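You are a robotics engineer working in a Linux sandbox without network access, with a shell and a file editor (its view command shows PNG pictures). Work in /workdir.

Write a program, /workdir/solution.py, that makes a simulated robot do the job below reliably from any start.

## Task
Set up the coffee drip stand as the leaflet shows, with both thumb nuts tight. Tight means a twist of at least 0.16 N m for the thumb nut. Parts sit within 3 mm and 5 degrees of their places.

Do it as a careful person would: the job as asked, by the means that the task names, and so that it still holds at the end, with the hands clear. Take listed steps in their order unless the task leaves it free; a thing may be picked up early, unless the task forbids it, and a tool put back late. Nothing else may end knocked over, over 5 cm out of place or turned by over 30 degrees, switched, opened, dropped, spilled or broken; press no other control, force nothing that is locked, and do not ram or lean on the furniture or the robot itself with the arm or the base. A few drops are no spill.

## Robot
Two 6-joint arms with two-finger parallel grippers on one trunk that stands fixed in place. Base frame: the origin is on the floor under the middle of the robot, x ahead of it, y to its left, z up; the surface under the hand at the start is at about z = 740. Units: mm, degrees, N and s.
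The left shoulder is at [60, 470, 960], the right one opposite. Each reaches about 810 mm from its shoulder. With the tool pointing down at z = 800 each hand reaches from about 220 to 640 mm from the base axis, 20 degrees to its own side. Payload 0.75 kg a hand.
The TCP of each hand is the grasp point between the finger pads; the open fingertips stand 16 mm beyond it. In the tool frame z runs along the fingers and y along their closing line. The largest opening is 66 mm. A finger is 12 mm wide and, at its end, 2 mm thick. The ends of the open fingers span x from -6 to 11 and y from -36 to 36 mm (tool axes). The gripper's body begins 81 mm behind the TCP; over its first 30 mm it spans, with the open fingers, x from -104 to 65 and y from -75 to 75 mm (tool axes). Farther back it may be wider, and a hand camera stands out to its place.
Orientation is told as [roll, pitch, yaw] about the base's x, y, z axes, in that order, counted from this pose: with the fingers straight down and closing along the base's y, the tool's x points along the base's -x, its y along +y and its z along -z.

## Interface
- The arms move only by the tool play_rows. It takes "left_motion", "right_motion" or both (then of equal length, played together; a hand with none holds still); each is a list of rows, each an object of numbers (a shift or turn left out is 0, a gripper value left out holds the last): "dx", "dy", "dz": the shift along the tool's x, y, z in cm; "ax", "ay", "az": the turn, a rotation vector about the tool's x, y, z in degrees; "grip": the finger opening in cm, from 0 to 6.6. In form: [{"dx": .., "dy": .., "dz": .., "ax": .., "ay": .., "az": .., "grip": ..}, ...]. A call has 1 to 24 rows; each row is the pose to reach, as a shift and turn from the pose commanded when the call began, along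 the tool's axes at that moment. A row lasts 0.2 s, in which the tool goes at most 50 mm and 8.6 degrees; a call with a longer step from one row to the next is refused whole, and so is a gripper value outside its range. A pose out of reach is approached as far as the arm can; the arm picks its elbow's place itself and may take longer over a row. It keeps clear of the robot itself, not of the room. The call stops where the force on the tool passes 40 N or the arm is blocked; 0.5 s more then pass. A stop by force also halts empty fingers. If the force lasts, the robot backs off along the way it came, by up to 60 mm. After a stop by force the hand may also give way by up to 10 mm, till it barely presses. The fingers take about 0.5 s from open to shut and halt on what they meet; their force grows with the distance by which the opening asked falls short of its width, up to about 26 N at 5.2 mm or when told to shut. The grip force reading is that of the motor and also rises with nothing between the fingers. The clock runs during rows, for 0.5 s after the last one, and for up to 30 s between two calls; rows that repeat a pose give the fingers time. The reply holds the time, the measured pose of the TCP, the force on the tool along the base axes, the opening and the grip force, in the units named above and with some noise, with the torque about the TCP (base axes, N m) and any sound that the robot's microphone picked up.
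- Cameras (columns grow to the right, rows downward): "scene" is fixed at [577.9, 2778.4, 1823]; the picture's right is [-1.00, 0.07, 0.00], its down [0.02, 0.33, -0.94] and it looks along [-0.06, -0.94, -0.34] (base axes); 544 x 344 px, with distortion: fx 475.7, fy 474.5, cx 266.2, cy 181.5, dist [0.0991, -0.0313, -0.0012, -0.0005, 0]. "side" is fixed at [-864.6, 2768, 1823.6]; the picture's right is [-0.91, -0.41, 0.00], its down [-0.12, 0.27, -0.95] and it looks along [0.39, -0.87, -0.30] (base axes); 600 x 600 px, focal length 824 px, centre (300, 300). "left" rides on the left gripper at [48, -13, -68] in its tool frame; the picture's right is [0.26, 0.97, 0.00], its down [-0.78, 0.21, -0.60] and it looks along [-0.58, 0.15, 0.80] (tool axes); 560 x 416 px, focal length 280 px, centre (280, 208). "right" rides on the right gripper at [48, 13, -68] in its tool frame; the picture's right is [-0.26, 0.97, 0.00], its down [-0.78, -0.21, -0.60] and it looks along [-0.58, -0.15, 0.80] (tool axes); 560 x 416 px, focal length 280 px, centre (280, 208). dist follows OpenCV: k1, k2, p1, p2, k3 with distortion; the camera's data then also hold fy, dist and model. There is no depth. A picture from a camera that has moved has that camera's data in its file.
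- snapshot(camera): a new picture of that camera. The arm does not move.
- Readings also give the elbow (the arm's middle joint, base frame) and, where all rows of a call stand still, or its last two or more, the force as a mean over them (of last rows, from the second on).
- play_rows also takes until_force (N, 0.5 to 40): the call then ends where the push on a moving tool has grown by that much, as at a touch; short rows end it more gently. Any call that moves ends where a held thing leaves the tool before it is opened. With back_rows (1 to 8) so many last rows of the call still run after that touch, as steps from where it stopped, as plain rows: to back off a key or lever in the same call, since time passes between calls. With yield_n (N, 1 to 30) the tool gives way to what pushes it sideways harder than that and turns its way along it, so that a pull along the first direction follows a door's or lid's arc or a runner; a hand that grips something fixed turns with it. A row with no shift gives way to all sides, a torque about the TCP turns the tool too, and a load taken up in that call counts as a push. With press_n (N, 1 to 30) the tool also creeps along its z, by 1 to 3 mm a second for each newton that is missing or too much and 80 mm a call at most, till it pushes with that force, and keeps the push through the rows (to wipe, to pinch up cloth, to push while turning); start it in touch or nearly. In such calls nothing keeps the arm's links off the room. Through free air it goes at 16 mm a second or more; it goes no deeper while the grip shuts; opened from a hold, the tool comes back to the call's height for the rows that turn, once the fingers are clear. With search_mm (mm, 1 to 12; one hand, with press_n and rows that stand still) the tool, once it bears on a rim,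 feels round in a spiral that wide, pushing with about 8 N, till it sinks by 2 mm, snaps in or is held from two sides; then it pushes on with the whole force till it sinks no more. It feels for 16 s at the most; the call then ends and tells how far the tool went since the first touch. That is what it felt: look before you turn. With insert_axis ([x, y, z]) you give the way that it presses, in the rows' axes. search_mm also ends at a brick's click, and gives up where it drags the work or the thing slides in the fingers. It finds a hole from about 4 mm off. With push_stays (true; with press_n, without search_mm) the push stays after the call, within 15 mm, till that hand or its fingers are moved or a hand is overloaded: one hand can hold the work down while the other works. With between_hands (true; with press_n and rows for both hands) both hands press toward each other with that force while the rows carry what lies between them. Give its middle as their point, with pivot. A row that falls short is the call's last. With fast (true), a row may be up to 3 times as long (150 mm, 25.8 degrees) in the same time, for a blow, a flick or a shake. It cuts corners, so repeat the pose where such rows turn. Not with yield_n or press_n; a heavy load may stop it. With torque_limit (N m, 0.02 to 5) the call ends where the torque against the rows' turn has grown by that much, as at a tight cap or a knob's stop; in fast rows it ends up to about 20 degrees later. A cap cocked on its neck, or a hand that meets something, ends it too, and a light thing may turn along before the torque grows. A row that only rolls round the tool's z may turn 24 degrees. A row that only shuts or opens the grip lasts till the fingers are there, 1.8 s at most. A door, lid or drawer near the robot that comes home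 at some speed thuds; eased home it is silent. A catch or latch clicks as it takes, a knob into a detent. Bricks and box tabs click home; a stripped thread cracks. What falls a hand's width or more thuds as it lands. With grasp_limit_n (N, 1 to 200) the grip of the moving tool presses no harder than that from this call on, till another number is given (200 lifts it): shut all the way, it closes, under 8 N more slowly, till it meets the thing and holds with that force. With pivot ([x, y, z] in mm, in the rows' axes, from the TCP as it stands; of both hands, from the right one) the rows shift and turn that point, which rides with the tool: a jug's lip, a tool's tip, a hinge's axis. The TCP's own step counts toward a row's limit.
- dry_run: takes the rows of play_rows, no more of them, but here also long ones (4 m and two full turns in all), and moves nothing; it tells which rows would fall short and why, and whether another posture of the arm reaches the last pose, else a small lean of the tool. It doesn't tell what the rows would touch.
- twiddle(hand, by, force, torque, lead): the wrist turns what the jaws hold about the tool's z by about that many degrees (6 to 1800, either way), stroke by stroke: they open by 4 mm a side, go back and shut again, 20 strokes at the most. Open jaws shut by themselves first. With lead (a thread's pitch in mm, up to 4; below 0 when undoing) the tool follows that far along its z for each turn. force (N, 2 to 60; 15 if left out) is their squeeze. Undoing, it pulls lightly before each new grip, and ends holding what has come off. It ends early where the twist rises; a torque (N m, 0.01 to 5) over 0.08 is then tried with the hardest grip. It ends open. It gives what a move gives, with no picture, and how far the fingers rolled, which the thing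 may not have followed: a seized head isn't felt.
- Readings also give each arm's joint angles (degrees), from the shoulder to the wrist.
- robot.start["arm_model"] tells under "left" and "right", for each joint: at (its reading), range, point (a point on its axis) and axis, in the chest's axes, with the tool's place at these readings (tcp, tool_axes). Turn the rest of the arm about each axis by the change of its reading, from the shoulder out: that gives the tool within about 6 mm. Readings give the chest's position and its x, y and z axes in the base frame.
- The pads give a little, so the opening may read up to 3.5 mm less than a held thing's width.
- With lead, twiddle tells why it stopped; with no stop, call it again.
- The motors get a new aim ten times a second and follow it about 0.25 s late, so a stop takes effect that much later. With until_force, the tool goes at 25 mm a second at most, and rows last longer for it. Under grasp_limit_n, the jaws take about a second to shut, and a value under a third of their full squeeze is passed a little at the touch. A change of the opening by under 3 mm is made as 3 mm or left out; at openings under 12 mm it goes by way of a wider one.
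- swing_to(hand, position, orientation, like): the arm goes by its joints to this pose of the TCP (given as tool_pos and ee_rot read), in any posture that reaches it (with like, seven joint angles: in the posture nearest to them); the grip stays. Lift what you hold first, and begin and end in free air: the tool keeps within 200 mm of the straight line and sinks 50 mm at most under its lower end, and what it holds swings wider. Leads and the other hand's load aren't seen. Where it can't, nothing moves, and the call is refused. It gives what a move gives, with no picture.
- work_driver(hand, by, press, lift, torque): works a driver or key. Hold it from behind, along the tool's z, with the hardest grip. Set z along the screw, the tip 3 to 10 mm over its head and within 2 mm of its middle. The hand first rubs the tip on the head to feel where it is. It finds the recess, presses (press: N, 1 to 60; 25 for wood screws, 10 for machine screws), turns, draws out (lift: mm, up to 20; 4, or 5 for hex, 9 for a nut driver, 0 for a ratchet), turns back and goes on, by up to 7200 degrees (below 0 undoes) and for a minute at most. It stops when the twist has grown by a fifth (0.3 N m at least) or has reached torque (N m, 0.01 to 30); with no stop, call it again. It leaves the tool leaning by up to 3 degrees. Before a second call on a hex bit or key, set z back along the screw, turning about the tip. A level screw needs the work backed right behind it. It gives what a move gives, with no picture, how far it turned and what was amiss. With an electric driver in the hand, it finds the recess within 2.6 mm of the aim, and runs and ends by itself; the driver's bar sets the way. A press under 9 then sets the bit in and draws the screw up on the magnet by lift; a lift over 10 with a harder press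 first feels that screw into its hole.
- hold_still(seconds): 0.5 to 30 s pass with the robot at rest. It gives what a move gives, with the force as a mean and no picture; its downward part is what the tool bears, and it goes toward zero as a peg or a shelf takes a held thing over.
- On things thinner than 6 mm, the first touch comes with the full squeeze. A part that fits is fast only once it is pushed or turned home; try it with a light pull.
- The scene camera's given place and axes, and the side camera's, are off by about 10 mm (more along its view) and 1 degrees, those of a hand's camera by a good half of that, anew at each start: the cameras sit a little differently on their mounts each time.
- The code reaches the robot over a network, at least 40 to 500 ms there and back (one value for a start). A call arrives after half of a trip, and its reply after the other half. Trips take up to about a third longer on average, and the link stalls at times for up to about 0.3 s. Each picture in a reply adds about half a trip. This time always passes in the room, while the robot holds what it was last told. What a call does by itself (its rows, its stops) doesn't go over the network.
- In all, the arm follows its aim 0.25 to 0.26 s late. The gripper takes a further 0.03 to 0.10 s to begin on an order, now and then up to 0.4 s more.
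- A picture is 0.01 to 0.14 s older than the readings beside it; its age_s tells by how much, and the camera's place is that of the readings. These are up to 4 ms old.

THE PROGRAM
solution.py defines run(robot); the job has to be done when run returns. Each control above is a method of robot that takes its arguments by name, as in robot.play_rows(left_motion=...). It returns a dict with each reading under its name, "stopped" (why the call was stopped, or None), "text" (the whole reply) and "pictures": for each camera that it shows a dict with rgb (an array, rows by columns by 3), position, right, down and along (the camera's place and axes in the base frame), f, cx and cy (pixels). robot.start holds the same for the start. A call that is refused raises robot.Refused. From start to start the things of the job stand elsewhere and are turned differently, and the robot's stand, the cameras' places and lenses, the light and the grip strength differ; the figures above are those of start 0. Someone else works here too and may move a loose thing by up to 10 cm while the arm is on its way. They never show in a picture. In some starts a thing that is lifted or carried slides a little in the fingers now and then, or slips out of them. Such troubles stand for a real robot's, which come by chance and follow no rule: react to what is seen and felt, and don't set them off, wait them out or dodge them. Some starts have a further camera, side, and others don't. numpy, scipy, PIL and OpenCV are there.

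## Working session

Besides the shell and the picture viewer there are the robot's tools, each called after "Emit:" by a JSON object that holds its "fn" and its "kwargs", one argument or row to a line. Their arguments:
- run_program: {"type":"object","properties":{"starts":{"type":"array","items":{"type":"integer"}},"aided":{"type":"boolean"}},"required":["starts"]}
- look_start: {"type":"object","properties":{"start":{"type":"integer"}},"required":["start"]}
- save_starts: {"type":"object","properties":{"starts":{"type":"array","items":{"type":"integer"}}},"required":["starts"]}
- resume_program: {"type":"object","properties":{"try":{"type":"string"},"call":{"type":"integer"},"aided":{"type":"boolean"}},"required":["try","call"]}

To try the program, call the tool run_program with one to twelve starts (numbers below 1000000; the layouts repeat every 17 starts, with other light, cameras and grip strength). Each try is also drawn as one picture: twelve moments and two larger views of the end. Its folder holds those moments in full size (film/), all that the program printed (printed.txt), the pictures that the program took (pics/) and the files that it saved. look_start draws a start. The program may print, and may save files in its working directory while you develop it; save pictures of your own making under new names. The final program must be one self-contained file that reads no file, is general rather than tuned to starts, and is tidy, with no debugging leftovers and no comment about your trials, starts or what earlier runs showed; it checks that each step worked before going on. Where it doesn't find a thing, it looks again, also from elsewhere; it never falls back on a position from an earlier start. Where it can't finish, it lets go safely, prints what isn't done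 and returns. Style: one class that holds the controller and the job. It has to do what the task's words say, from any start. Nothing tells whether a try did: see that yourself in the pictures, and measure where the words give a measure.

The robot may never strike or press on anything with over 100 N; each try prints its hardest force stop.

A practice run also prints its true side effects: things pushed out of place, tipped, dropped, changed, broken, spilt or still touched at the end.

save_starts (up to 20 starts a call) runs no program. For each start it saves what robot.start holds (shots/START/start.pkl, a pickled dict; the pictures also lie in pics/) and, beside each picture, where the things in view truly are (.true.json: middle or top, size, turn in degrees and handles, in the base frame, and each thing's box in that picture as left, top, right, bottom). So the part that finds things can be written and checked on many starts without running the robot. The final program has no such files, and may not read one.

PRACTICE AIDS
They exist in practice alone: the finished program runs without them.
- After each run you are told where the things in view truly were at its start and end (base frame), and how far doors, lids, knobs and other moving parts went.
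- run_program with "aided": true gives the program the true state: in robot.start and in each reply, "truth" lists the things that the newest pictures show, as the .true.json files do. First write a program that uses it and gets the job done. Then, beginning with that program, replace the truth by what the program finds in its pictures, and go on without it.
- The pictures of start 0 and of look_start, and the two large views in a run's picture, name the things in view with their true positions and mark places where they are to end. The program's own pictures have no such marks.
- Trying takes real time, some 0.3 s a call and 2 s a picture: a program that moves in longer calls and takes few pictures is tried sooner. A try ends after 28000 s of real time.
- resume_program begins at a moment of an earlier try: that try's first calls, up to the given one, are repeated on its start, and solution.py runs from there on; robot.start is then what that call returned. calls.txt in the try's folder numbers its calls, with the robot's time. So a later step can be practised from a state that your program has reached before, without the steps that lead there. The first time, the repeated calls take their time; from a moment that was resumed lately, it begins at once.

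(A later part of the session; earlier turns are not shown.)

```bash
cd /workdir && ls && wc -l src/*.py && cat build.sh && cat src/l_handling.py
```

```text
build.sh
dev
pics
runs
shots
solution.py
src
src_021
src_023
src_024
src_ctx5
src_ctx6
start0
v
   172 src/a_geometry.py
   164 src/b_shapes.py
   231 src/c_pictures.py
   136 src/d_finding.py
   197 src/e_consts.py
    26 src/f_class.py
   179 src/g_filter.py
    80 src/h_motion.py
   192 src/i_survey.py
    86 src/j_planning.py
   163 src/k_seats.py
   340 src/l_handling.py
     2 src/z_run.py
  1968 total
#!/bin/bash
# usage: build.sh [hook files...]
cd /workdir; cat src/[a-y]_*.py > solution.py
if [ $# -eq 0 ]; then cat src/z_run.py >> solution.py; else for f in "$@"; do cat $f >> solution.py; done; fi
python3 -c "import ast;ast.parse(open('/workdir/solution.py').read())" && wc -l solution.py
    # ------------------------------------------------------------ taking and putting

    def reach_for(self, arm, thing, grip, width, room):
        """Brings the open fingers round a part, looking at it on the way."""
        self.park(self.other(arm))
        self.tried = thing.pose @ grip
        self.travel(arm, self.standoff(arm, self.tried, opened(width, room)), opened(width, room))
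        for way in (22, 0):
            if not thing.placed:
                self.loosen(thing, spread(.5, 1))
            quality = self.look(arm, thing)
            if quality is not None and quality < GOOD_FIT - .08 * min(self.setbacks, 2) - .1 * (way == 0) and not thing.placed:
                self.forget(thing)
                raise RuntimeError('the %s is not where it was' % thing.kind)
            T = thing.pose @ grip
            if self.blocked(arm, thing, T, width, room):
                raise RuntimeError('the grip on the %s is blocked' % thing.kind)
            self.settle(arm, backed(T, way), 3 if way else 1)
        if norm(delta(T, self.tool(arm))[:3]) > 4.5 + self.setbacks:
            raise RuntimeError('the fingers are held up at the %s' % thing.kind)

    def holds(self, arm, width):
        return max(width - 6, 1) < arm.width < width + 4

    def centre(self, thing, grip):
        """Takes in that the closing fingers have centred a part and turned it square to their pads."""
        self.loosen(thing, spread([.7, 2, .7], 3))
        A, information = np.zeros((6, len(self.cov))), np.diag(spread([1e3, .5, 1e3], [2.5, 1e3, 1.5]) ** -2)
        A[:, thing.states] = lever(-thing.pose[:3, 3])
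        self.correct(A, information, information @ delta(np.eye(4), thing.pose @ grip))

    def take(self, plan):
        arm, thing = plan.arm, plan.thing
        self.reach_for(arm, thing, plan.grip, plan.width, 7)
        self.set_grip(arm, 0)
        if not self.holds(arm, plan.width):
            self.loosen(thing, spread(3, 4))
            raise RuntimeError('the fingers missed the %s' % thing.kind)
        self.hand_over(thing, arm)
        thing.pose = inv(plan.held) @ plan.grip @ thing.pose
        self.centre(thing, plan.held)
        thing.width = arm.width
        self.lift(arm)

    def lift(self, arm):
        self.move(arm, shifted(self.tool(arm), rise_of(arm.load.kind) * UP), 8)

    def check_load(self, arm):
        """Makes sure that the load is still in the fingers, and sees how it sits there."""
        if not self.holds(arm, arm.load.width):
            raise RuntimeError('the %s slipped' % arm.load.kind)
        self.loosen(arm.load, .3 * IN_HAND)
        self.look(arm, arm.load)

    def way_in(self, arm, seat):
        """The cost of seating the load as it is held, the turn of its symmetry for that, and the height for letting go."""
        thing, spins, choices = arm.load, GRIPS[arm.load.kind].spins, []
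        for drop, more in self.drops(seat):
            T = shifted(self.seat_pose(seat), drop * UP) @ spins @ inv(thing.pose)
            costs = np.minimum(self.holding_costs(arm, thing, T, arm.width, 3.5), self.holding_costs(arm, thing, T, arm.width, 3.5, chosen=True) + 12)
            choices += [(cost + more, turned_by, drop) for cost, turned_by in zip(costs, spins)]
        return min(choices, key=lambda choice: choice[0])

    def put(self, arm, seat):
        """Seats the load, lets go and checks the result."""
        thing, helper = arm.load, self.other(arm)
        self.check_load(arm)

        def goal(height):
            return shifted(self.seat_pose(seat) @ turned_by, height * UP) @ inv(thing.pose)

        for attempt in range(3):
            cost, turned_by, drop = self.way_in(arm, seat)
            if not np.isfinite(cost):
                raise RuntimeError('the %s cannot be seated as it is held' % thing.kind)
            self.tried = goal(drop)
            if norm(delta(goal(seat.depth + 15), self.tool(arm)) / spread(40, 15)) > 1:
                self.park(helper)
                self.travel(arm, goal(seat.depth + 28))
            self.settle(arm, goal(seat.depth + 15), 4)
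            self.check_load(arm)
            self.watch(helper, thing, seat, goal(drop), .35 if seat.final else 2.5)
            if not self.blocked(arm, thing, goal(drop), arm.width, 3.5):
                self.settle(arm, goal(seat.depth + 5), max(.8, seat.room / 2))
                if self.work_in(arm, seat, goal, drop):
                    break
            self.move(arm, shifted(self.tool(arm), (seat.depth + 15 - self.off_seat(thing, seat)[Z]) * UP), 8, free=False)
            self.loosen(thing, 2 * IN_HAND)
            self.stir(1.5)
        else:
            raise RuntimeError('the %s does not go in' % thing.kind)
        if 1.1 < seat.room < 5:
            self.settle(arm, shifted(goal(drop), self.evening_out(seat)), .8, free=False)
        self.release(arm, seat, drop)
        if seat.final:
            self.confirm(arm, thing, seat)

    def evening_out(self, seat):
        """A shift within a seat that halves how far the seat is off its place over the base."""
        x, y, _ = carry(inv(self.base.pose), self.seat_pose(seat)[:3, 3])
        return self.base.pose[:3, :2] @ np.clip(np.array([-x, CUP_Y * round(y / CUP_Y) - y]) / 2, -seat.room / 2, seat.room / 2)

    def rub(self, arm, goal, radius):
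        """Presses toward a tool pose, going round it in a level circle on the way. A long load is also wagged."""
        if radius:
            angles = np.linspace(0, 4 * np.pi, 25)
            reach = radius * np.minimum(1, np.minimum(angles, angles[::-1]) / 1.5)
            middle = pose(self.where(arm.load)[:3, 3])
            wag = middle @ spin(reach * np.sin(1.5 * angles) * (arm.load.shape.radius > 90) / 140) @ inv(middle)
            self.drive(arm, self.joints_for(arm, np.r_[shifted(wag @ goal, reach[:, None] * turn(Z, angles)[..., X] + UP), [goal]]), free=False)
            self.stir(.15 * radius)
        else:
            self.move(arm, goal, 4, free=False)

    def work_in(self, arm, seat, goal, floor):
        """Lowers the load into its seat. Where it is held up, it is rubbed round in growing circles."""
        radius, aside, height = 0, np.zeros(3), self.off_seat(arm.load, seat)[Z]
        while radius < 5:
            before = min(height, seat.depth)
            self.rub(arm, shifted(goal(max(before - 8, floor - 2.5)), aside), radius)
            off = self.off_seat(arm.load, seat)
            height = off[Z]
            if height < floor + max(1.3, seat.depth / 12) + 3 * (floor > 0 or not seat.final):
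                return True
            if height < seat.depth - 3:
                aside = (off - np.clip(off, -seat.room, seat.room)) * [1, 1, 0]
            radius = 0 if height < before - 2.5 else radius + 1.5
        return False

    def release(self, arm, seat, drop):
        """Lets go of the load and draws back. The load should come to rest upright; if it was let go leaning, it has to be found again."""
        thing, width = arm.load, opened(arm.width, 4)
        self.set_grip(arm, width)
        if tilt_of(seat.attitude):
            self.forget(thing)
        else:
            self.hand_over(thing, None)
            self.loosen(thing, spread([.5 + drop / 10, .5 + drop / 10, 3 + drop], [2, 2, .5]))
            rest = shifted(levelled(thing.pose), -self.off_seat(thing, seat)[Z] * UP)
            self.pin(thing, rest, spread([1e3, 1e3, .6], [.6, .6, 1e3]), seat.supports[0])
        self.move(arm, self.standoff(arm, self.tool(arm), width), 12)

    def sits(self, thing, seat):
        """Whether the map has a part in its seat. A narrow seat sets the place by itself; in a wide one it has to be met."""
        off, allowed, grace = self.off_seat(thing, seat), 3, .2 * self.setbacks
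        if seat.room > 2.5:
            off, allowed = off - self.evening_out(seat), 1.5 if seat.kind == self.seats[-1].kind else 2
        return norm(off[:2]) < allowed + grace and abs(off[Z]) < 2.4 + grace and tilt_of(thing.pose) < 4 * DEG

    def confirm(self, arm, thing, seat):
        """Checks by sight that a part sits in its seat, from new places while there is doubt."""
        quality = max(self.look(eye, thing) or 0 for eye in (arm, self.other(arm)))
        for eye, enough in ((arm, CLEAR_FIT), (self.other(arm), .5), (arm, GOOD_FIT)):
            if quality > enough and self.sits(thing, seat):
                break
            self.loosen(thing, spread(1, 1))
            self.park(self.other(eye))
            T, _ = self.vantage(eye, thing, seat, self.tool(self.other(eye)))
            if T is not None:
                self.travel(eye, T, OPEN)
                quality = max(quality, self.look(eye, thing) or 0)
        if quality < .25 and not thing.placed:
            self.forget(thing)
            raise RuntimeError('the %s is not in its seat' % thing.kind)
        if not self.sits(thing, seat):
            raise RuntimeError('the %s sits askew' % thing.kind)
        thing.placed, seat.part = True, thing
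        rest = shifted(levelled(thing.pose), -self.off_seat(thing, seat))
        self.pin(thing, rest, spread([seat.room, seat.room, .6], [.6, .6, 1e3]), seat.supports[0])

    # ------------------------------------------------------------ screwing

    def strokes_for(self, nut, seat):
        """The arm that turns a nut best, and its grips on the nut from the start of a stroke to its end."""
        grips, lengths = GRIPS['nut'], np.arange(1, 11)
        costs = self.grip_costs(nut, self.seat_pose(seat), 6, [grips.cost < 4] * 2) + grips.cost[:, None]
        worst = np.maximum.accumulate([np.roll(costs, k, -1) for k in (0, *lengths)])[1:] + (40 / lengths)[:, None, None, None]
        if not np.isfinite(worst.min()):
            raise RuntimeError('no hand can turn the nut')
        k, a, g, s = np.unravel_index(worst.argmin(), worst.shape)
        return self.arms[a], spin((s - np.arange(2 * lengths[k] + 1) / 2) * 2 * np.pi / len(grips.spins)) @ grips.pose[g]

    def stroke(self, arm, seat, grips):
        """Turns the nut once and goes back with open fingers. Gives the angle and whether the twist stopped it."""
        nut, width = seat.part, GRIPS['nut'].width[0]
        axis = pose(nut.pose[:3, 3], self.seat_pose(seat)[:3, :3])
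        self.settle(arm, axis @ grips[0], 1.6)
        self.set_grip(arm, 0)
        if not self.holds(arm, width):
            raise RuntimeError('the fingers missed the nut')
        start = self.tool(arm)
        ran = self.drive(arm, self.joints_for(arm, shifted(axis, -1.5 * UP) @ grips[1:]), free=False, torque_limit=TWIST)
        angle = -delta(self.tool(arm), start)[5]
        self.set_grip(arm, opened(width, 6))
        nut.pose = shifted(nut.pose, -UP * min(PITCH * angle / (2 * np.pi), max(self.off_seat(nut, seat)[Z], 0)))
        self.loosen(nut, spread([.1, .1, .2], 0))
        passed = np.argmin(norm((axis @ grips)[:, :3, Y] - self.tool(arm)[:3, Y]))
        self.drive(arm, self.joints_for(arm, axis @ grips[passed::-1]))
        return angle, not ran

    def tighten(self, seat):
        """Runs a nut down its stud until the twist has stopped three strokes in close succession."""
        nut, turned = seat.part, 0
        arm, grips = self.strokes_for(nut, seat)
        grip = inv(pose(R=nut.pose[:3, :3])) @ pose(R=self.seat_pose(seat)[:3, :3]) @ grips[0]
        self.reach_for(arm, nut, grip, GRIPS['nut'].width[0], 6)
        while seat.stops < 2.2:
            angle, stopped = self.stroke(arm, seat, grips[:9] if seat.stops else grips)
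            seat.stops = seat.stops + 1 if stopped else max(seat.stops - .25, 0)
            turned += angle
            if turned > 2 * np.pi * (RUN + 3) / PITCH:
                raise RuntimeError('the nut does not tighten')
        self.move(arm, self.standoff(arm, self.tool(arm), arm.width), 12)
        self.stir(2)
        self.loosen(nut, spread([.2, .2, 2], 0))
        self.confirm(arm, nut, seat)
        seat.tight = True

    # ------------------------------------------------------------ the job

    def recover(self):
        """After a setback: gets the hands clear, and puts down or gives up for lost what they held."""
        self.stir(2.5)
        for arm in self.arms:
            if arm.load and not self.holds(arm, arm.load.width):
                self.mind_fall(arm.load)
            if arm.load:
                self.lift(arm)
                self.set_down(arm)
            else:
                self.set_grip(arm, opened(arm.width, 5))
                if self.pose_cost(arm, self.tool(arm)[None], arm.width, self.obstacles(), extra=10)[0] > 1:
                    self.move(arm, self.standoff(arm, self.tool(arm), arm.width), 12)

    def mind_fall(self, thing):
        """A part that has fallen is to be sought, and the beakers that it may have knocked are to be checked again."""
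        self.forget(thing)
        for seat in self.seats:
            if seat.kind == 'beaker' and seat.part and norm((seat.part.pose - thing.pose)[:2, 3]) < thing.shape.radius + 60:
                self.loosen(seat.part, spread(2, 2))
                seat.part.placed, seat.part = False, None

    def set_down(self, arm):
        """Puts the load on a free spot: upright if that can be done, else leaning as it is held."""
        spots, W = self.free_spots(arm.load, 60), self.where(arm.load)
        if all(np.isinf(self.way_in(arm, spot)[0]) for spot in spots):
            for spot in spots:
                spot.drop = 15
                lean_on(spot, arm.load.shape, (inv(levelled(W)) @ W)[:3, :3])
        self.put(arm, min(spots, key=lambda spot: self.way_in(arm, spot)[0]))

    def persist(self, step, done, tries, needed=True):
        """Repeats a step until its aim is reached, getting clear after each setback."""
        self.setbacks, self.shunned, trouble = 0, [], None
        for _ in range(tries):
            if done():
                return
            try:
                if trouble:
                    self.recover()
                trouble = None
                step()
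            except self.mishaps as error:
                self.setbacks, trouble = self.setbacks + 1, error
                self.shunned += [] if self.tried is None else [self.tried]
                self.report(error)
            self.tried = None
        if needed and not done():
            raise RuntimeError(trouble or 'too many moves were needed')

    def report(self, trouble):
        print('setback:', trouble)

    def carry_out(self, plan):
        if np.isinf(plan.cost):
            self.forget(plan.thing)
            raise RuntimeError('no grip takes the %s to its place' % plan.thing.kind)
        self.take(plan)
        self.put(plan.arm, plan.seat)

    def shut_in(self):
        return [thing for thing in self.loose_parts() if thing.shape.radius < 90 and behind_stand(inv(self.board) @ thing.pose)]

    def prepare(self):
        """Completes the map, and brings forward a part that the stand would shut in."""
        self.review()
        for kind in COUNTS:
            self.seek(kind)
        for thing in self.shut_in()[:1]:
            self.carry_out(self.plans_aside(thing)[0])

    def prepared(self):
        return not (self.shut_in() or any(map(self.missing, COUNTS)) or any(thing.misfits > 1 for thing in self.loose_parts()))

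    def empty_seats(self):
        """The empty seats of the earliest step that has any."""
        empty = [seat for seat in self.seats if not seat.part]
        return [seat for seat in empty if seat.kind == empty[0].kind]

    def fit_next(self):
        """Brings a part nearer to an empty seat, or only checks it if it seems to sit there already."""
        seats = self.empty_seats()
        kind = seats[0].kind
        self.seek(kind, [self.seat_pose(seat) for seat in seats])
        self.review()
        for thing in self.parts(kind):
            for seat in seats:
                if not thing.placed and self.sits(thing, seat):
                    return self.confirm(self.arms[int(thing.pose[Y, 3] < 0)], thing, seat)
        self.carry_out(self.plan(kind, seats))

    def do_step(self, kind):
        seats = self.seats_for(kind)
        self.seats += seats
        self.persist(self.fit_next, lambda: not self.empty_seats(), 9 + 4 * len(seats))
        for seat in seats if kind == 'nut' else []:
            seat.place, seat.stops, seat.tight = seat.place - RUN * UP, 0, False
            self.persist(lambda: self.tighten(seat), lambda: seat.tight, 5)

    def let_go(self):
        """Leaves both hands empty and clear of the work, as far as that can be done."""
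        for step in (self.recover, self.recover, *(lambda arm=arm: self.park(arm) for arm in self.arms)):
            try:
                step()
            except self.mishaps as error:
                self.report(error)

    def assemble(self):
        left = list(STEPS)
        try:
            self.persist(self.survey, lambda: len(self.things) > 1, 3)
            self.persist(self.prepare, self.prepared, 7, needed=False)
            while left:
                self.do_step(left[0])
                left.pop(0)
        except RuntimeError as error:
            print('Not done: %s. The reason: %s.' % (', '.join(left), error))
        self.let_go()
```

```bash
cd /workdir && cat src/k_seats.py src/g_filter.py
```

```text
    # ------------------------------------------------------------ seats, and choosing grips for them

    def seats_for(self, kind):
        support, places, height, depth, room, drop = STEPS[kind]
        groups = [self.parts(support)] if kind == 'bridge' else [[thing] for thing in self.parts(support)]
        return [Record(kind=kind, supports=group, place=np.array([0, along, height]), attitude=np.eye(3), depth=depth, room=room,
                       drop=drop, final=True, part=None) for group in groups for along in places]

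    def free_spots(self, thing, count):
        """Where a part can be put down, the spots that both arms reach best first. The bridge serves as a shelf for long parts."""
        if thing.kind == 'bridge':
            return [make_spot(self.base, RAILS)]
        shelf = [make_spot(bridge, [0, y, 12]) for bridge in self.parts('bridge') for y in (0, -45, 45) if thing.shape.radius > 90]
        x, y, yaw = self.dice.uniform([*BOARD[0], -np.pi], [*BOARD[1], np.pi], (2500, 3)).T
        W = pose(np.c_[x, y, 0 * x], turn(Z, yaw))
        rim = carry(W, thing.shape.points[::1 + len(thing.shape.points) // 80])
        inside = (beyond_board(rim).max(1) < -4) & ~behind_stand(W)
        W, rim, yaw = self.board @ W[inside], carry(self.board, rim[inside]), yaw[inside]
        rim[..., Z] = np.maximum(rim[..., Z], BOARD_Z + 8)
        gap = gaps(self.obstacles(thing), rim, 25).min(1)
        reach = np.max([norm(W[:, :3, 3] - shoulder(side)) for side in (1, -1)], 0) + self.dice.uniform(0, 80, len(W)) - 2 * gap
        return shelf + [make_spot(self.base, carry(inv(self.base.pose), W[k, :3, 3]), yaw[k]) for k in reach.argsort() if gap[k] > 7][:count]

    def seat_pose(self, seat):
        """Where a part is to sit, by what is known of its supports."""
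        entry = [carry(support.pose, seat.place + seat.depth * UP) for support in seat.supports]
        R = levelled(seat.supports[0].pose)[:3, :3] @ seat.attitude
        if len(entry) == 2:
            x, y, _ = entry[1] - entry[0]
            R = turn(Z, np.arctan2(-x, y))
        return pose(np.mean(entry, 0) - seat.depth * UP, R)

    def off_seat(self, thing, seat):
        return self.where(thing)[:3, 3] - self.seat_pose(seat)[:3, 3]

    def drops(self, seat):
        """The heights over a seat at which its part may be let go, with their costs."""
        return [(drop, drop / 4) for drop in np.arange(0, seat.drop + 1, 5)]

    def put_costs(self, thing, seat, take):
        """The cost of leaving a part in its best turn, for the grips that are promising by the costs of taking it."""
        grips, wanted = GRIPS[thing.kind], promising(thing.kind, take)
        costs = [self.grip_costs(thing, shifted(self.seat_pose(seat), drop * UP), 3.5, wanted) + cost for drop, cost in self.drops(seat)]
        return np.min(costs, (0, 3))[:, np.arange(len(grips.cost)) % grips.square, None]

    def take_costs(self, thing, W, put=None):
        """The cost of taking a part at W, for all grips or for those that are promising by the costs of leaving it."""
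        cost = GRIPS[thing.kind].cost[:, None]
        wanted = np.ones((2, len(cost))) if put is None else promising(thing.kind, put + cost)
        return self.grip_costs(thing, W, 7, wanted) + cost

    def best_grip(self, thing, costs, seat):
        grips, (a, g, s) = GRIPS[thing.kind], np.unravel_index(costs.argmin(), costs.shape)
        grip, held = grips.spins[s] @ grips.pose[[g, g % grips.square]]
        return Record(cost=costs.min(), thing=thing, arm=self.arms[a], grip=grip, held=held, width=grips.width[g], seat=seat)

    def loose_parts(self):
        return [thing for thing in self.things if thing.kind in STEPS and not thing.placed]

    def plans_aside(self, thing):
        """Moves that take a part to a free spot, the easiest first."""
        take = self.take_costs(thing, thing.pose)
        plans = [self.best_grip(thing, take + self.put_costs(thing, spot, take), spot) for spot in self.free_spots(thing, 75)[::3]]
        return sorted(plans, key=lambda plan: plan.cost)

    def cost_with(self, thing, seat, other, T):
        """The cost of taking a part straight to its seat if another part stood at T."""
        stays, other.pose = other.pose, T
        take = self.take_costs(thing, thing.pose)
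        cost, other.pose = (take + self.put_costs(thing, seat, take)).min(), stays
        return cost

    def plans_for_room(self, thing, seat, worth):
        """Moves that clear a neighbour out of a part's way, if the part's own move then costs less than worth."""
        for other in self.loose_parts():
            movable = other is not thing and other.kind not in HOLDERS and other.shape.radius < 90
            if movable and self.cost_with(thing, seat, other, shifted(other.pose, -1000 * UP)) < worth:
                for plan in self.plans_aside(other)[:8]:
                    plan.cost += 4 + self.cost_with(thing, seat, other, self.seat_pose(plan.seat))
                    yield plan

    def plans_to_tip(self, thing, take):
        """Moves that turn a fallen part toward upright as far as a hand can, and let it drop the rest of the way."""
        for spot in self.free_spots(thing, 80):
            tilt = self.dice.uniform(10 * DEG, min(tilt_of(thing.pose) - 40 * DEG, 95 * DEG))
            lean_on(spot, thing.shape, turn(X, tilt))
            yield self.best_grip(thing, take + self.put_costs(thing, spot, take) + 12 + tilt / (5 * DEG), spot)

    def plan(self, kind, seats):
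        """The next move for a kind of part: into the hardest of its seats, or to a spot from which it can get there."""
        things = [thing for thing in self.parts(kind) if not thing.placed]
        if not things:
            raise RuntimeError('no %s was found' % kind)
        takes = [self.take_costs(thing, thing.pose) for thing in things]
        puts = [self.put_costs(things[0], seat, np.zeros_like(takes[0])) for seat in seats]
        costs = np.minimum([[(take + put).min() for put in puts] for take in takes], 20) + [1e-3 * min(put.min(), 20) for put in puts]
        i, j = max(zip(*linear_sum_assignment(costs)), key=lambda pair: costs[pair])
        thing, take, put = things[i], takes[i], puts[j]
        plan = self.best_grip(thing, take + put, seats[j])
        for k, spot in enumerate(self.free_spots(thing, 150) if plan.cost > 6 else []):
            staged = self.best_grip(thing, take + self.put_costs(thing, spot, take) + 4, spot)
            if staged.cost + put.min() < plan.cost:
                staged.cost += (self.take_costs(thing, self.seat_pose(spot), put) + put).min()
                plan = cheapest(plan, staged)
            if k > 20 and plan.cost < 6 + k / 5:
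                break
        if plan.cost > 25 and tilt_of(thing.pose) > 60 * DEG:
            plan = cheapest(plan, *self.plans_to_tip(thing, take))
        if plan.cost > 12:
            plan = cheapest(plan, *self.plans_for_room(thing, seats[j], min(plan.cost - 5, 30)))
        return plan

    # ------------------------------------------------------------ one hand watching the other

    def doubt(self, thing, seat, cov):
        """How far a part may be off its seat, at both its ends, for all that is known."""
        W, own, total = self.seat_pose(seat), self.sensitivity(thing), 0
        for end, support in zip((-1, 1), (seat.supports[0], seat.supports[-1])):
            offset = end * W[:3, Y] * thing.shape.high[Y] * (thing.shape.high[Y] > 50)
            A = lever(offset) @ own - lever(W[:3, 3] + seat.depth * UP + offset - support.pose[:3, 3]) @ self.sensitivity(support)
            total += np.diag(A @ cov @ A.T) @ [1, 1, .15, 200, 200, 0] / 4
        return np.sqrt(total)

    def foreseen_doubt(self, arm, q, thing, seat):
        """The doubt that would be left after a picture from these joint readings."""
        other, camera, bodies, cov = self.other(arm), self.tool(arm, q) @ arm.mount, self.bodies(), self.cov.copy()
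        view = Record(lens=arm.lens, free=finger_free(arm.lens, arm.mount, OPEN))
        cover_balls(view, camera, *arm_balls(other.side, self.tool(other), other.width)[:2])
        cov[arm.states[18:], arm.states[18:]] += ARM_ERRORS[18:] ** 2
        for k, shown in enumerate(self.things):
            wanted = shown.kind in ('base', 'bridge') or any(shown is part for part in (thing, *seat.supports))
            edges = visible_edges(view, camera, bodies, k) if wanted else Record(points=[])
            if len(edges.points) and edges.weights.sum() > 15:
                information = weigh(edge_slopes(arm.lens, camera, bodies[k][1], edges), .5 * edges.weights, 0)[0]
                A = self.sensitivity(shown) - self.tool_sensitivity(arm, q, bodies[k][1][:3, 3])
                cov = self.gain(cov, A, np.linalg.solve(np.eye(6) + information @ MODEL_ERROR, information))[1]
        return self.doubt(thing, seat, cov)

    def vantage(self, arm, thing, seat, seated):
        """A pose from which a free hand best sees a part and its seat, and the doubt that it would leave."""
        other, W = self.other(arm), self.seat_pose(seat)
        heading, lean, distance, along = self.dice.uniform([-150 * DEG, -20 * DEG, 130, -1], [150 * DEG, 65 * DEG, 300, 1], (1500, 4)).T
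        T = viewing_pose(arm.mount, W[:3, 3] + (seat.depth + 10) * UP + np.outer(along, W[:3, Y]) * thing.shape.high[Y], distance, heading, lean)
        cost = strain(self.joints_for(arm, T))
        T, cost = T[cost < 2], cost[cost < 2]
        cost += self.pose_cost(arm, T, OPEN, self.obstacles(), extra=20)
        centres, radii, _ = arm_balls(arm.side, T, OPEN)
        for at in (self.tool(other), seated, backed(seated, 70)):
            cost += crowding((ball_gaps(centres, arm_balls(other.side, at, other.width, other.load)) - radii).min(1) / 45)
        T, cost = T[cost < 2][:40], cost[cost < 2][:40]
        doubts = np.array([self.foreseen_doubt(arm, q, thing, seat) for q in self.joints_for(arm, T)])
        return min(zip(T, doubts, doubts * (1 + .08 * cost)), key=lambda choice: choice[2], default=(None, np.inf))[:2]

    def watch(self, arm, thing, seat, seated, enough):
        """Looks at a part and its seat with a free hand until little doubt is left or no more can be learnt."""
        for _ in range(2):
            doubt = self.doubt(thing, seat, self.cov)
            T, left = self.vantage(arm, thing, seat, seated) if doubt > enough else (None, np.inf)
            if left > .8 * doubt:
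                break
            self.travel(arm, T, OPEN)
            self.look(arm, thing)

    # ------------------------------------------------------------ where things are

    def add_states(self, deviations):
        first = len(self.cov)
        self.cov = np.pad(self.cov, (0, len(deviations)))
        self.cov[first:, first:] = np.diag(deviations ** 2)
        return np.arange(first, len(self.cov))

    def add_thing(self, kind, T, deviations):
        thing = Record(kind=kind, shape=SHAPES[kind], pose=T, holder=None, states=self.add_states(deviations),
                       placed=kind == 'base', misfits=0)
        self.things.append(thing)
        return thing

    def reset(self, thing, T, deviations):
        """Forgets what was known of a thing's pose."""
        thing.pose = inv(self.tool(thing.holder)) @ T if thing.holder else T
        self.cov[thing.states] = self.cov[:, thing.states] = 0
        self.loosen(thing, deviations)

    def loosen(self, thing, deviations):
        """A thing may have moved by so much: about its origin, or if it is held, about the grip and along the tool's axes."""
        A = lever(thing.pose[:3, 3] * bool(thing.holder)) * deviations
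        self.cov[np.ix_(thing.states, thing.states)] += A @ A.T

    def stir(self, shift):
        """The stand may have been pushed a little, with all that sits on it."""
        A = np.zeros((len(self.cov), 6))
        for thing in self.things:
            if thing.placed:
                A[thing.states] = lever(thing.pose[:3, 3] - self.base.pose[:3, 3]) * spread([shift, shift, 0], [0, 0, shift / 3])
        self.cov += A @ A.T

    def forget(self, thing):
        """Takes a thing off the map. It is to be sought again, first where it would have come down."""
        self.hand_over(thing, None)
        self.things = [known for known in self.things if known is not thing]
        sunk = shifted(thing.pose, np.outer(np.arange(0, 400, 2.), -UP))
        self.lost[thing.kind] = sunk[np.argmax(gaps(self.obstacles(), carry(sunk, thing.shape.points[::4]), 2).min(1) < 1)]

    def tool(self, arm, q=None):
        """The true pose of the tool at some joint readings."""
        q = arm.q if q is None else q
        offsets, sag, flange, slack = arm.errors.reshape(4, 6)
        T = forward(arm.side, q + offsets + sag * sagging(arm.side, q)) @ nudge(np.eye(4), flange)
        return pose(T[..., :3, 3] + slack[:3], Rotation.from_rotvec(slack[3:]).as_matrix() @ T[..., :3, :3])

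    def joints_for(self, arm, T):
        """The joint readings at which the tool truly has these poses."""
        offsets, sag, flange, slack = arm.errors.reshape(4, 6)
        T = pose(T[..., :3, 3] - slack[:3], Rotation.from_rotvec(-slack[3:]).as_matrix() @ T[..., :3, :3])
        q = backward(arm.side, T @ inv(nudge(np.eye(4), flange))) - offsets
        return q - sag * sagging(arm.side, q)

    def where(self, thing):
        return self.tool(thing.holder) @ thing.pose if thing.holder else thing.pose

    def bodies(self):
        return [(thing.shape, self.where(thing)) for thing in self.things]

    def tool_sensitivity(self, arm, q, point):
        """How a point that rides on the tool moves with the filter's states."""
        T, J, A = self.tool(arm, q), jacobian(arm.side, q + arm.errors[:6]), np.zeros((6, len(self.cov)))
        A[:, arm.states] = lever(point - T[:3, 3]) @ np.c_[J, J * sagging(arm.side, q), axes_of(T), np.eye(6)]
        return A

    def sensitivity(self, thing):
        """How a thing moves with the filter's states."""
        arm = thing.holder
        A = self.tool_sensitivity(arm, arm.q, self.where(thing)[:3, 3]) if arm else np.zeros((6, len(self.cov)))
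        A[:, thing.states] = axes_of(self.tool(arm)) if arm else np.eye(6)
        return A

    def refresh_slack(self, arm, q):
        """The error that the arm's model leaves out is another one in another posture."""
        kept, states = .98 * np.exp(-norm(q - arm.seen_at) / (25 * DEG)), arm.states[18:]
        arm.errors[18:] *= kept
        arm.seen_at = q
        self.cov[states] *= kept
        self.cov[:, states] *= kept
        self.cov[states, states] += (1 - kept ** 2) * ARM_ERRORS[18:] ** 2

    def hand_over(self, thing, holder):
        """From now on the thing rides on this arm's tool, or with None stands by itself."""
        T, A, change = self.where(thing), self.sensitivity(thing), np.eye(len(self.cov))
        if holder:
            self.refresh_slack(holder, holder.q)
            A = axes_of(self.tool(holder)).T @ (A - self.tool_sensitivity(holder, holder.q, T[:3, 3]))
            T = inv(self.tool(holder)) @ T
            holder.load = thing
        if thing.holder:
            thing.holder.load = None
        change[thing.states] = A
        self.cov = change @ self.cov @ change.T
        thing.pose, thing.holder = T, holder

    def gain(self, cov, A, information):
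        """Kalman gain for a measurement of the twist A @ states, and the covariance after it."""
        gain = cov @ A.T @ np.linalg.inv(np.eye(6) + information @ A @ cov @ A.T)
        cov = cov - gain @ information @ A @ cov
        return gain, (cov + cov.T) / 2

    def correct(self, A, information, evidence):
        gain, self.cov = self.gain(self.cov, A, information)
        step = gain @ evidence
        for arm in self.arms:
            arm.errors += step[arm.states]
        for thing in self.things:
            thing.pose = nudge(thing.pose, step[thing.states])

    def pin(self, thing, T, deviations, support=None):
        """Takes in that a thing has about this pose, on a support or in the room."""
        A, information = self.sensitivity(thing), np.diag(deviations ** -2.)
        if support:
            A = A - lever(T[:3, 3] - support.pose[:3, 3]) @ self.sensitivity(support)
        self.correct(A, information, information @ delta(T, self.where(thing)))

    def snap(self, arm):
        self.note(self.robot.hold_still(seconds=.5))
        view = develop(self.robot.snapshot(camera=arm.name)['pictures'][arm.name]['rgb'])
        view.arm, view.q, view.width, view.lens = arm, arm.q, arm.width, arm.lens
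        other = self.other(arm)
        view.other_arm = arm_balls(other.side, self.tool(other), other.width)
        return view

    def camera(self, view):
        return self.tool(view.arm, view.q) @ view.arm.mount

    def absorb(self, view, only=None, suspect=None):
        """Corrects the map and the arm by a picture. Gives the quality of the fit of each thing that should show in it."""
        arm, fits = view.arm, {}
        view.free = finger_free(view.lens, arm.mount, view.width)
        cover_balls(view, self.camera(view), *view.other_arm[:2])
        self.refresh_slack(arm, view.q)
        view.small = halved(view)
        for thing in sorted(self.things if only is None else only, key=lambda thing: (thing is suspect, -self.prominence(view, thing))):
            fit, A = self.match(view, thing)
            if thing is suspect and not thing.placed and fit.count > 12 and fit.quality < CLEAR_FIT and self.follow(view, thing, fit.quality):
                fit, A = self.match(view, thing)
            if fit.count > 12:
                fits[id(thing)] = fit.quality
                if fit.quality > GOOD_FIT:
                    damping = np.linalg.inv(np.eye(6) + fit.information @ MODEL_ERROR)
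                    self.correct(A, damping @ fit.information, damping @ fit.evidence)
        view.camera = self.camera(view)
        return fits

    def match(self, view, thing, T=None, cov=None):
        """Fits a thing in a view, from the map or from a guess. Gives the fit and how it depends on the filter's states."""
        k, bodies, camera = [known is thing for known in self.things].index(True), self.bodies(), self.camera(view)
        A = self.sensitivity(thing) - self.tool_sensitivity(view.arm, view.q, bodies[k][1][:3, 3])
        near = norm(carry(bodies[k][1], thing.shape.middle) - camera[:3, 3]) < (200 if thing.kind == 'nut' and not thing.holder else 125)
        if T is not None:
            bodies[k] = thing.shape, T
        return align([(view.small if near else view, camera)], bodies, k, A @ self.cov @ A.T + MODEL_ERROR if cov is None else cov), A

    def follow(self, view, thing, quality):
        """Tries whether a thing has slid or tipped, and if the view says so, takes it there."""
        T, fits, size = self.where(thing), [], min(1, 60 / thing.shape.radius)
        frame = self.tool(thing.holder) if thing.holder else pose(carry(T, thing.shape.middle))
        freedom = IN_HAND if thing.holder else spread(1, 1.5)
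        swings = (-80, -50, -25, 25, 50, 80) if thing.holder and thing.shape.radius < 35 else ()
        for scale, swing in [(2, 0), (6, 0)] + [(4, swing) for swing in swings]:
            start = frame @ pose(R=turn(Y, swing * DEG)) @ inv(frame) @ T
            grown = np.where(PINCHED & bool(thing.holder), 1, scale) * np.repeat([1, size], 3)
            about = lever(start[:3, 3] - frame[:3, 3]) @ axes_of(frame) * grown * freedom
            rough = self.match(view, thing, start, about @ about.T)[0]
            fits.append(self.match(view, thing, rough.pose, about @ about.T / 9)[0])
        best = max(fits, key=lambda fit: fit.quality * (fit.count > 12))
        if best.quality < max(quality + .2, .55):
            return False
        self.reset(thing, best.pose, 2 * freedom)
        return True

    def prominence(self, view, thing):
        """How much of a thing should show in a view."""
        pixels, depth = project(view.lens, self.camera(view), carry(self.where(thing), thing.shape.points[::8]))
        return ((depth > 15) & uncovered(view, pixels)).mean() * thing.shape.radius / max(depth.mean(), 60)
```

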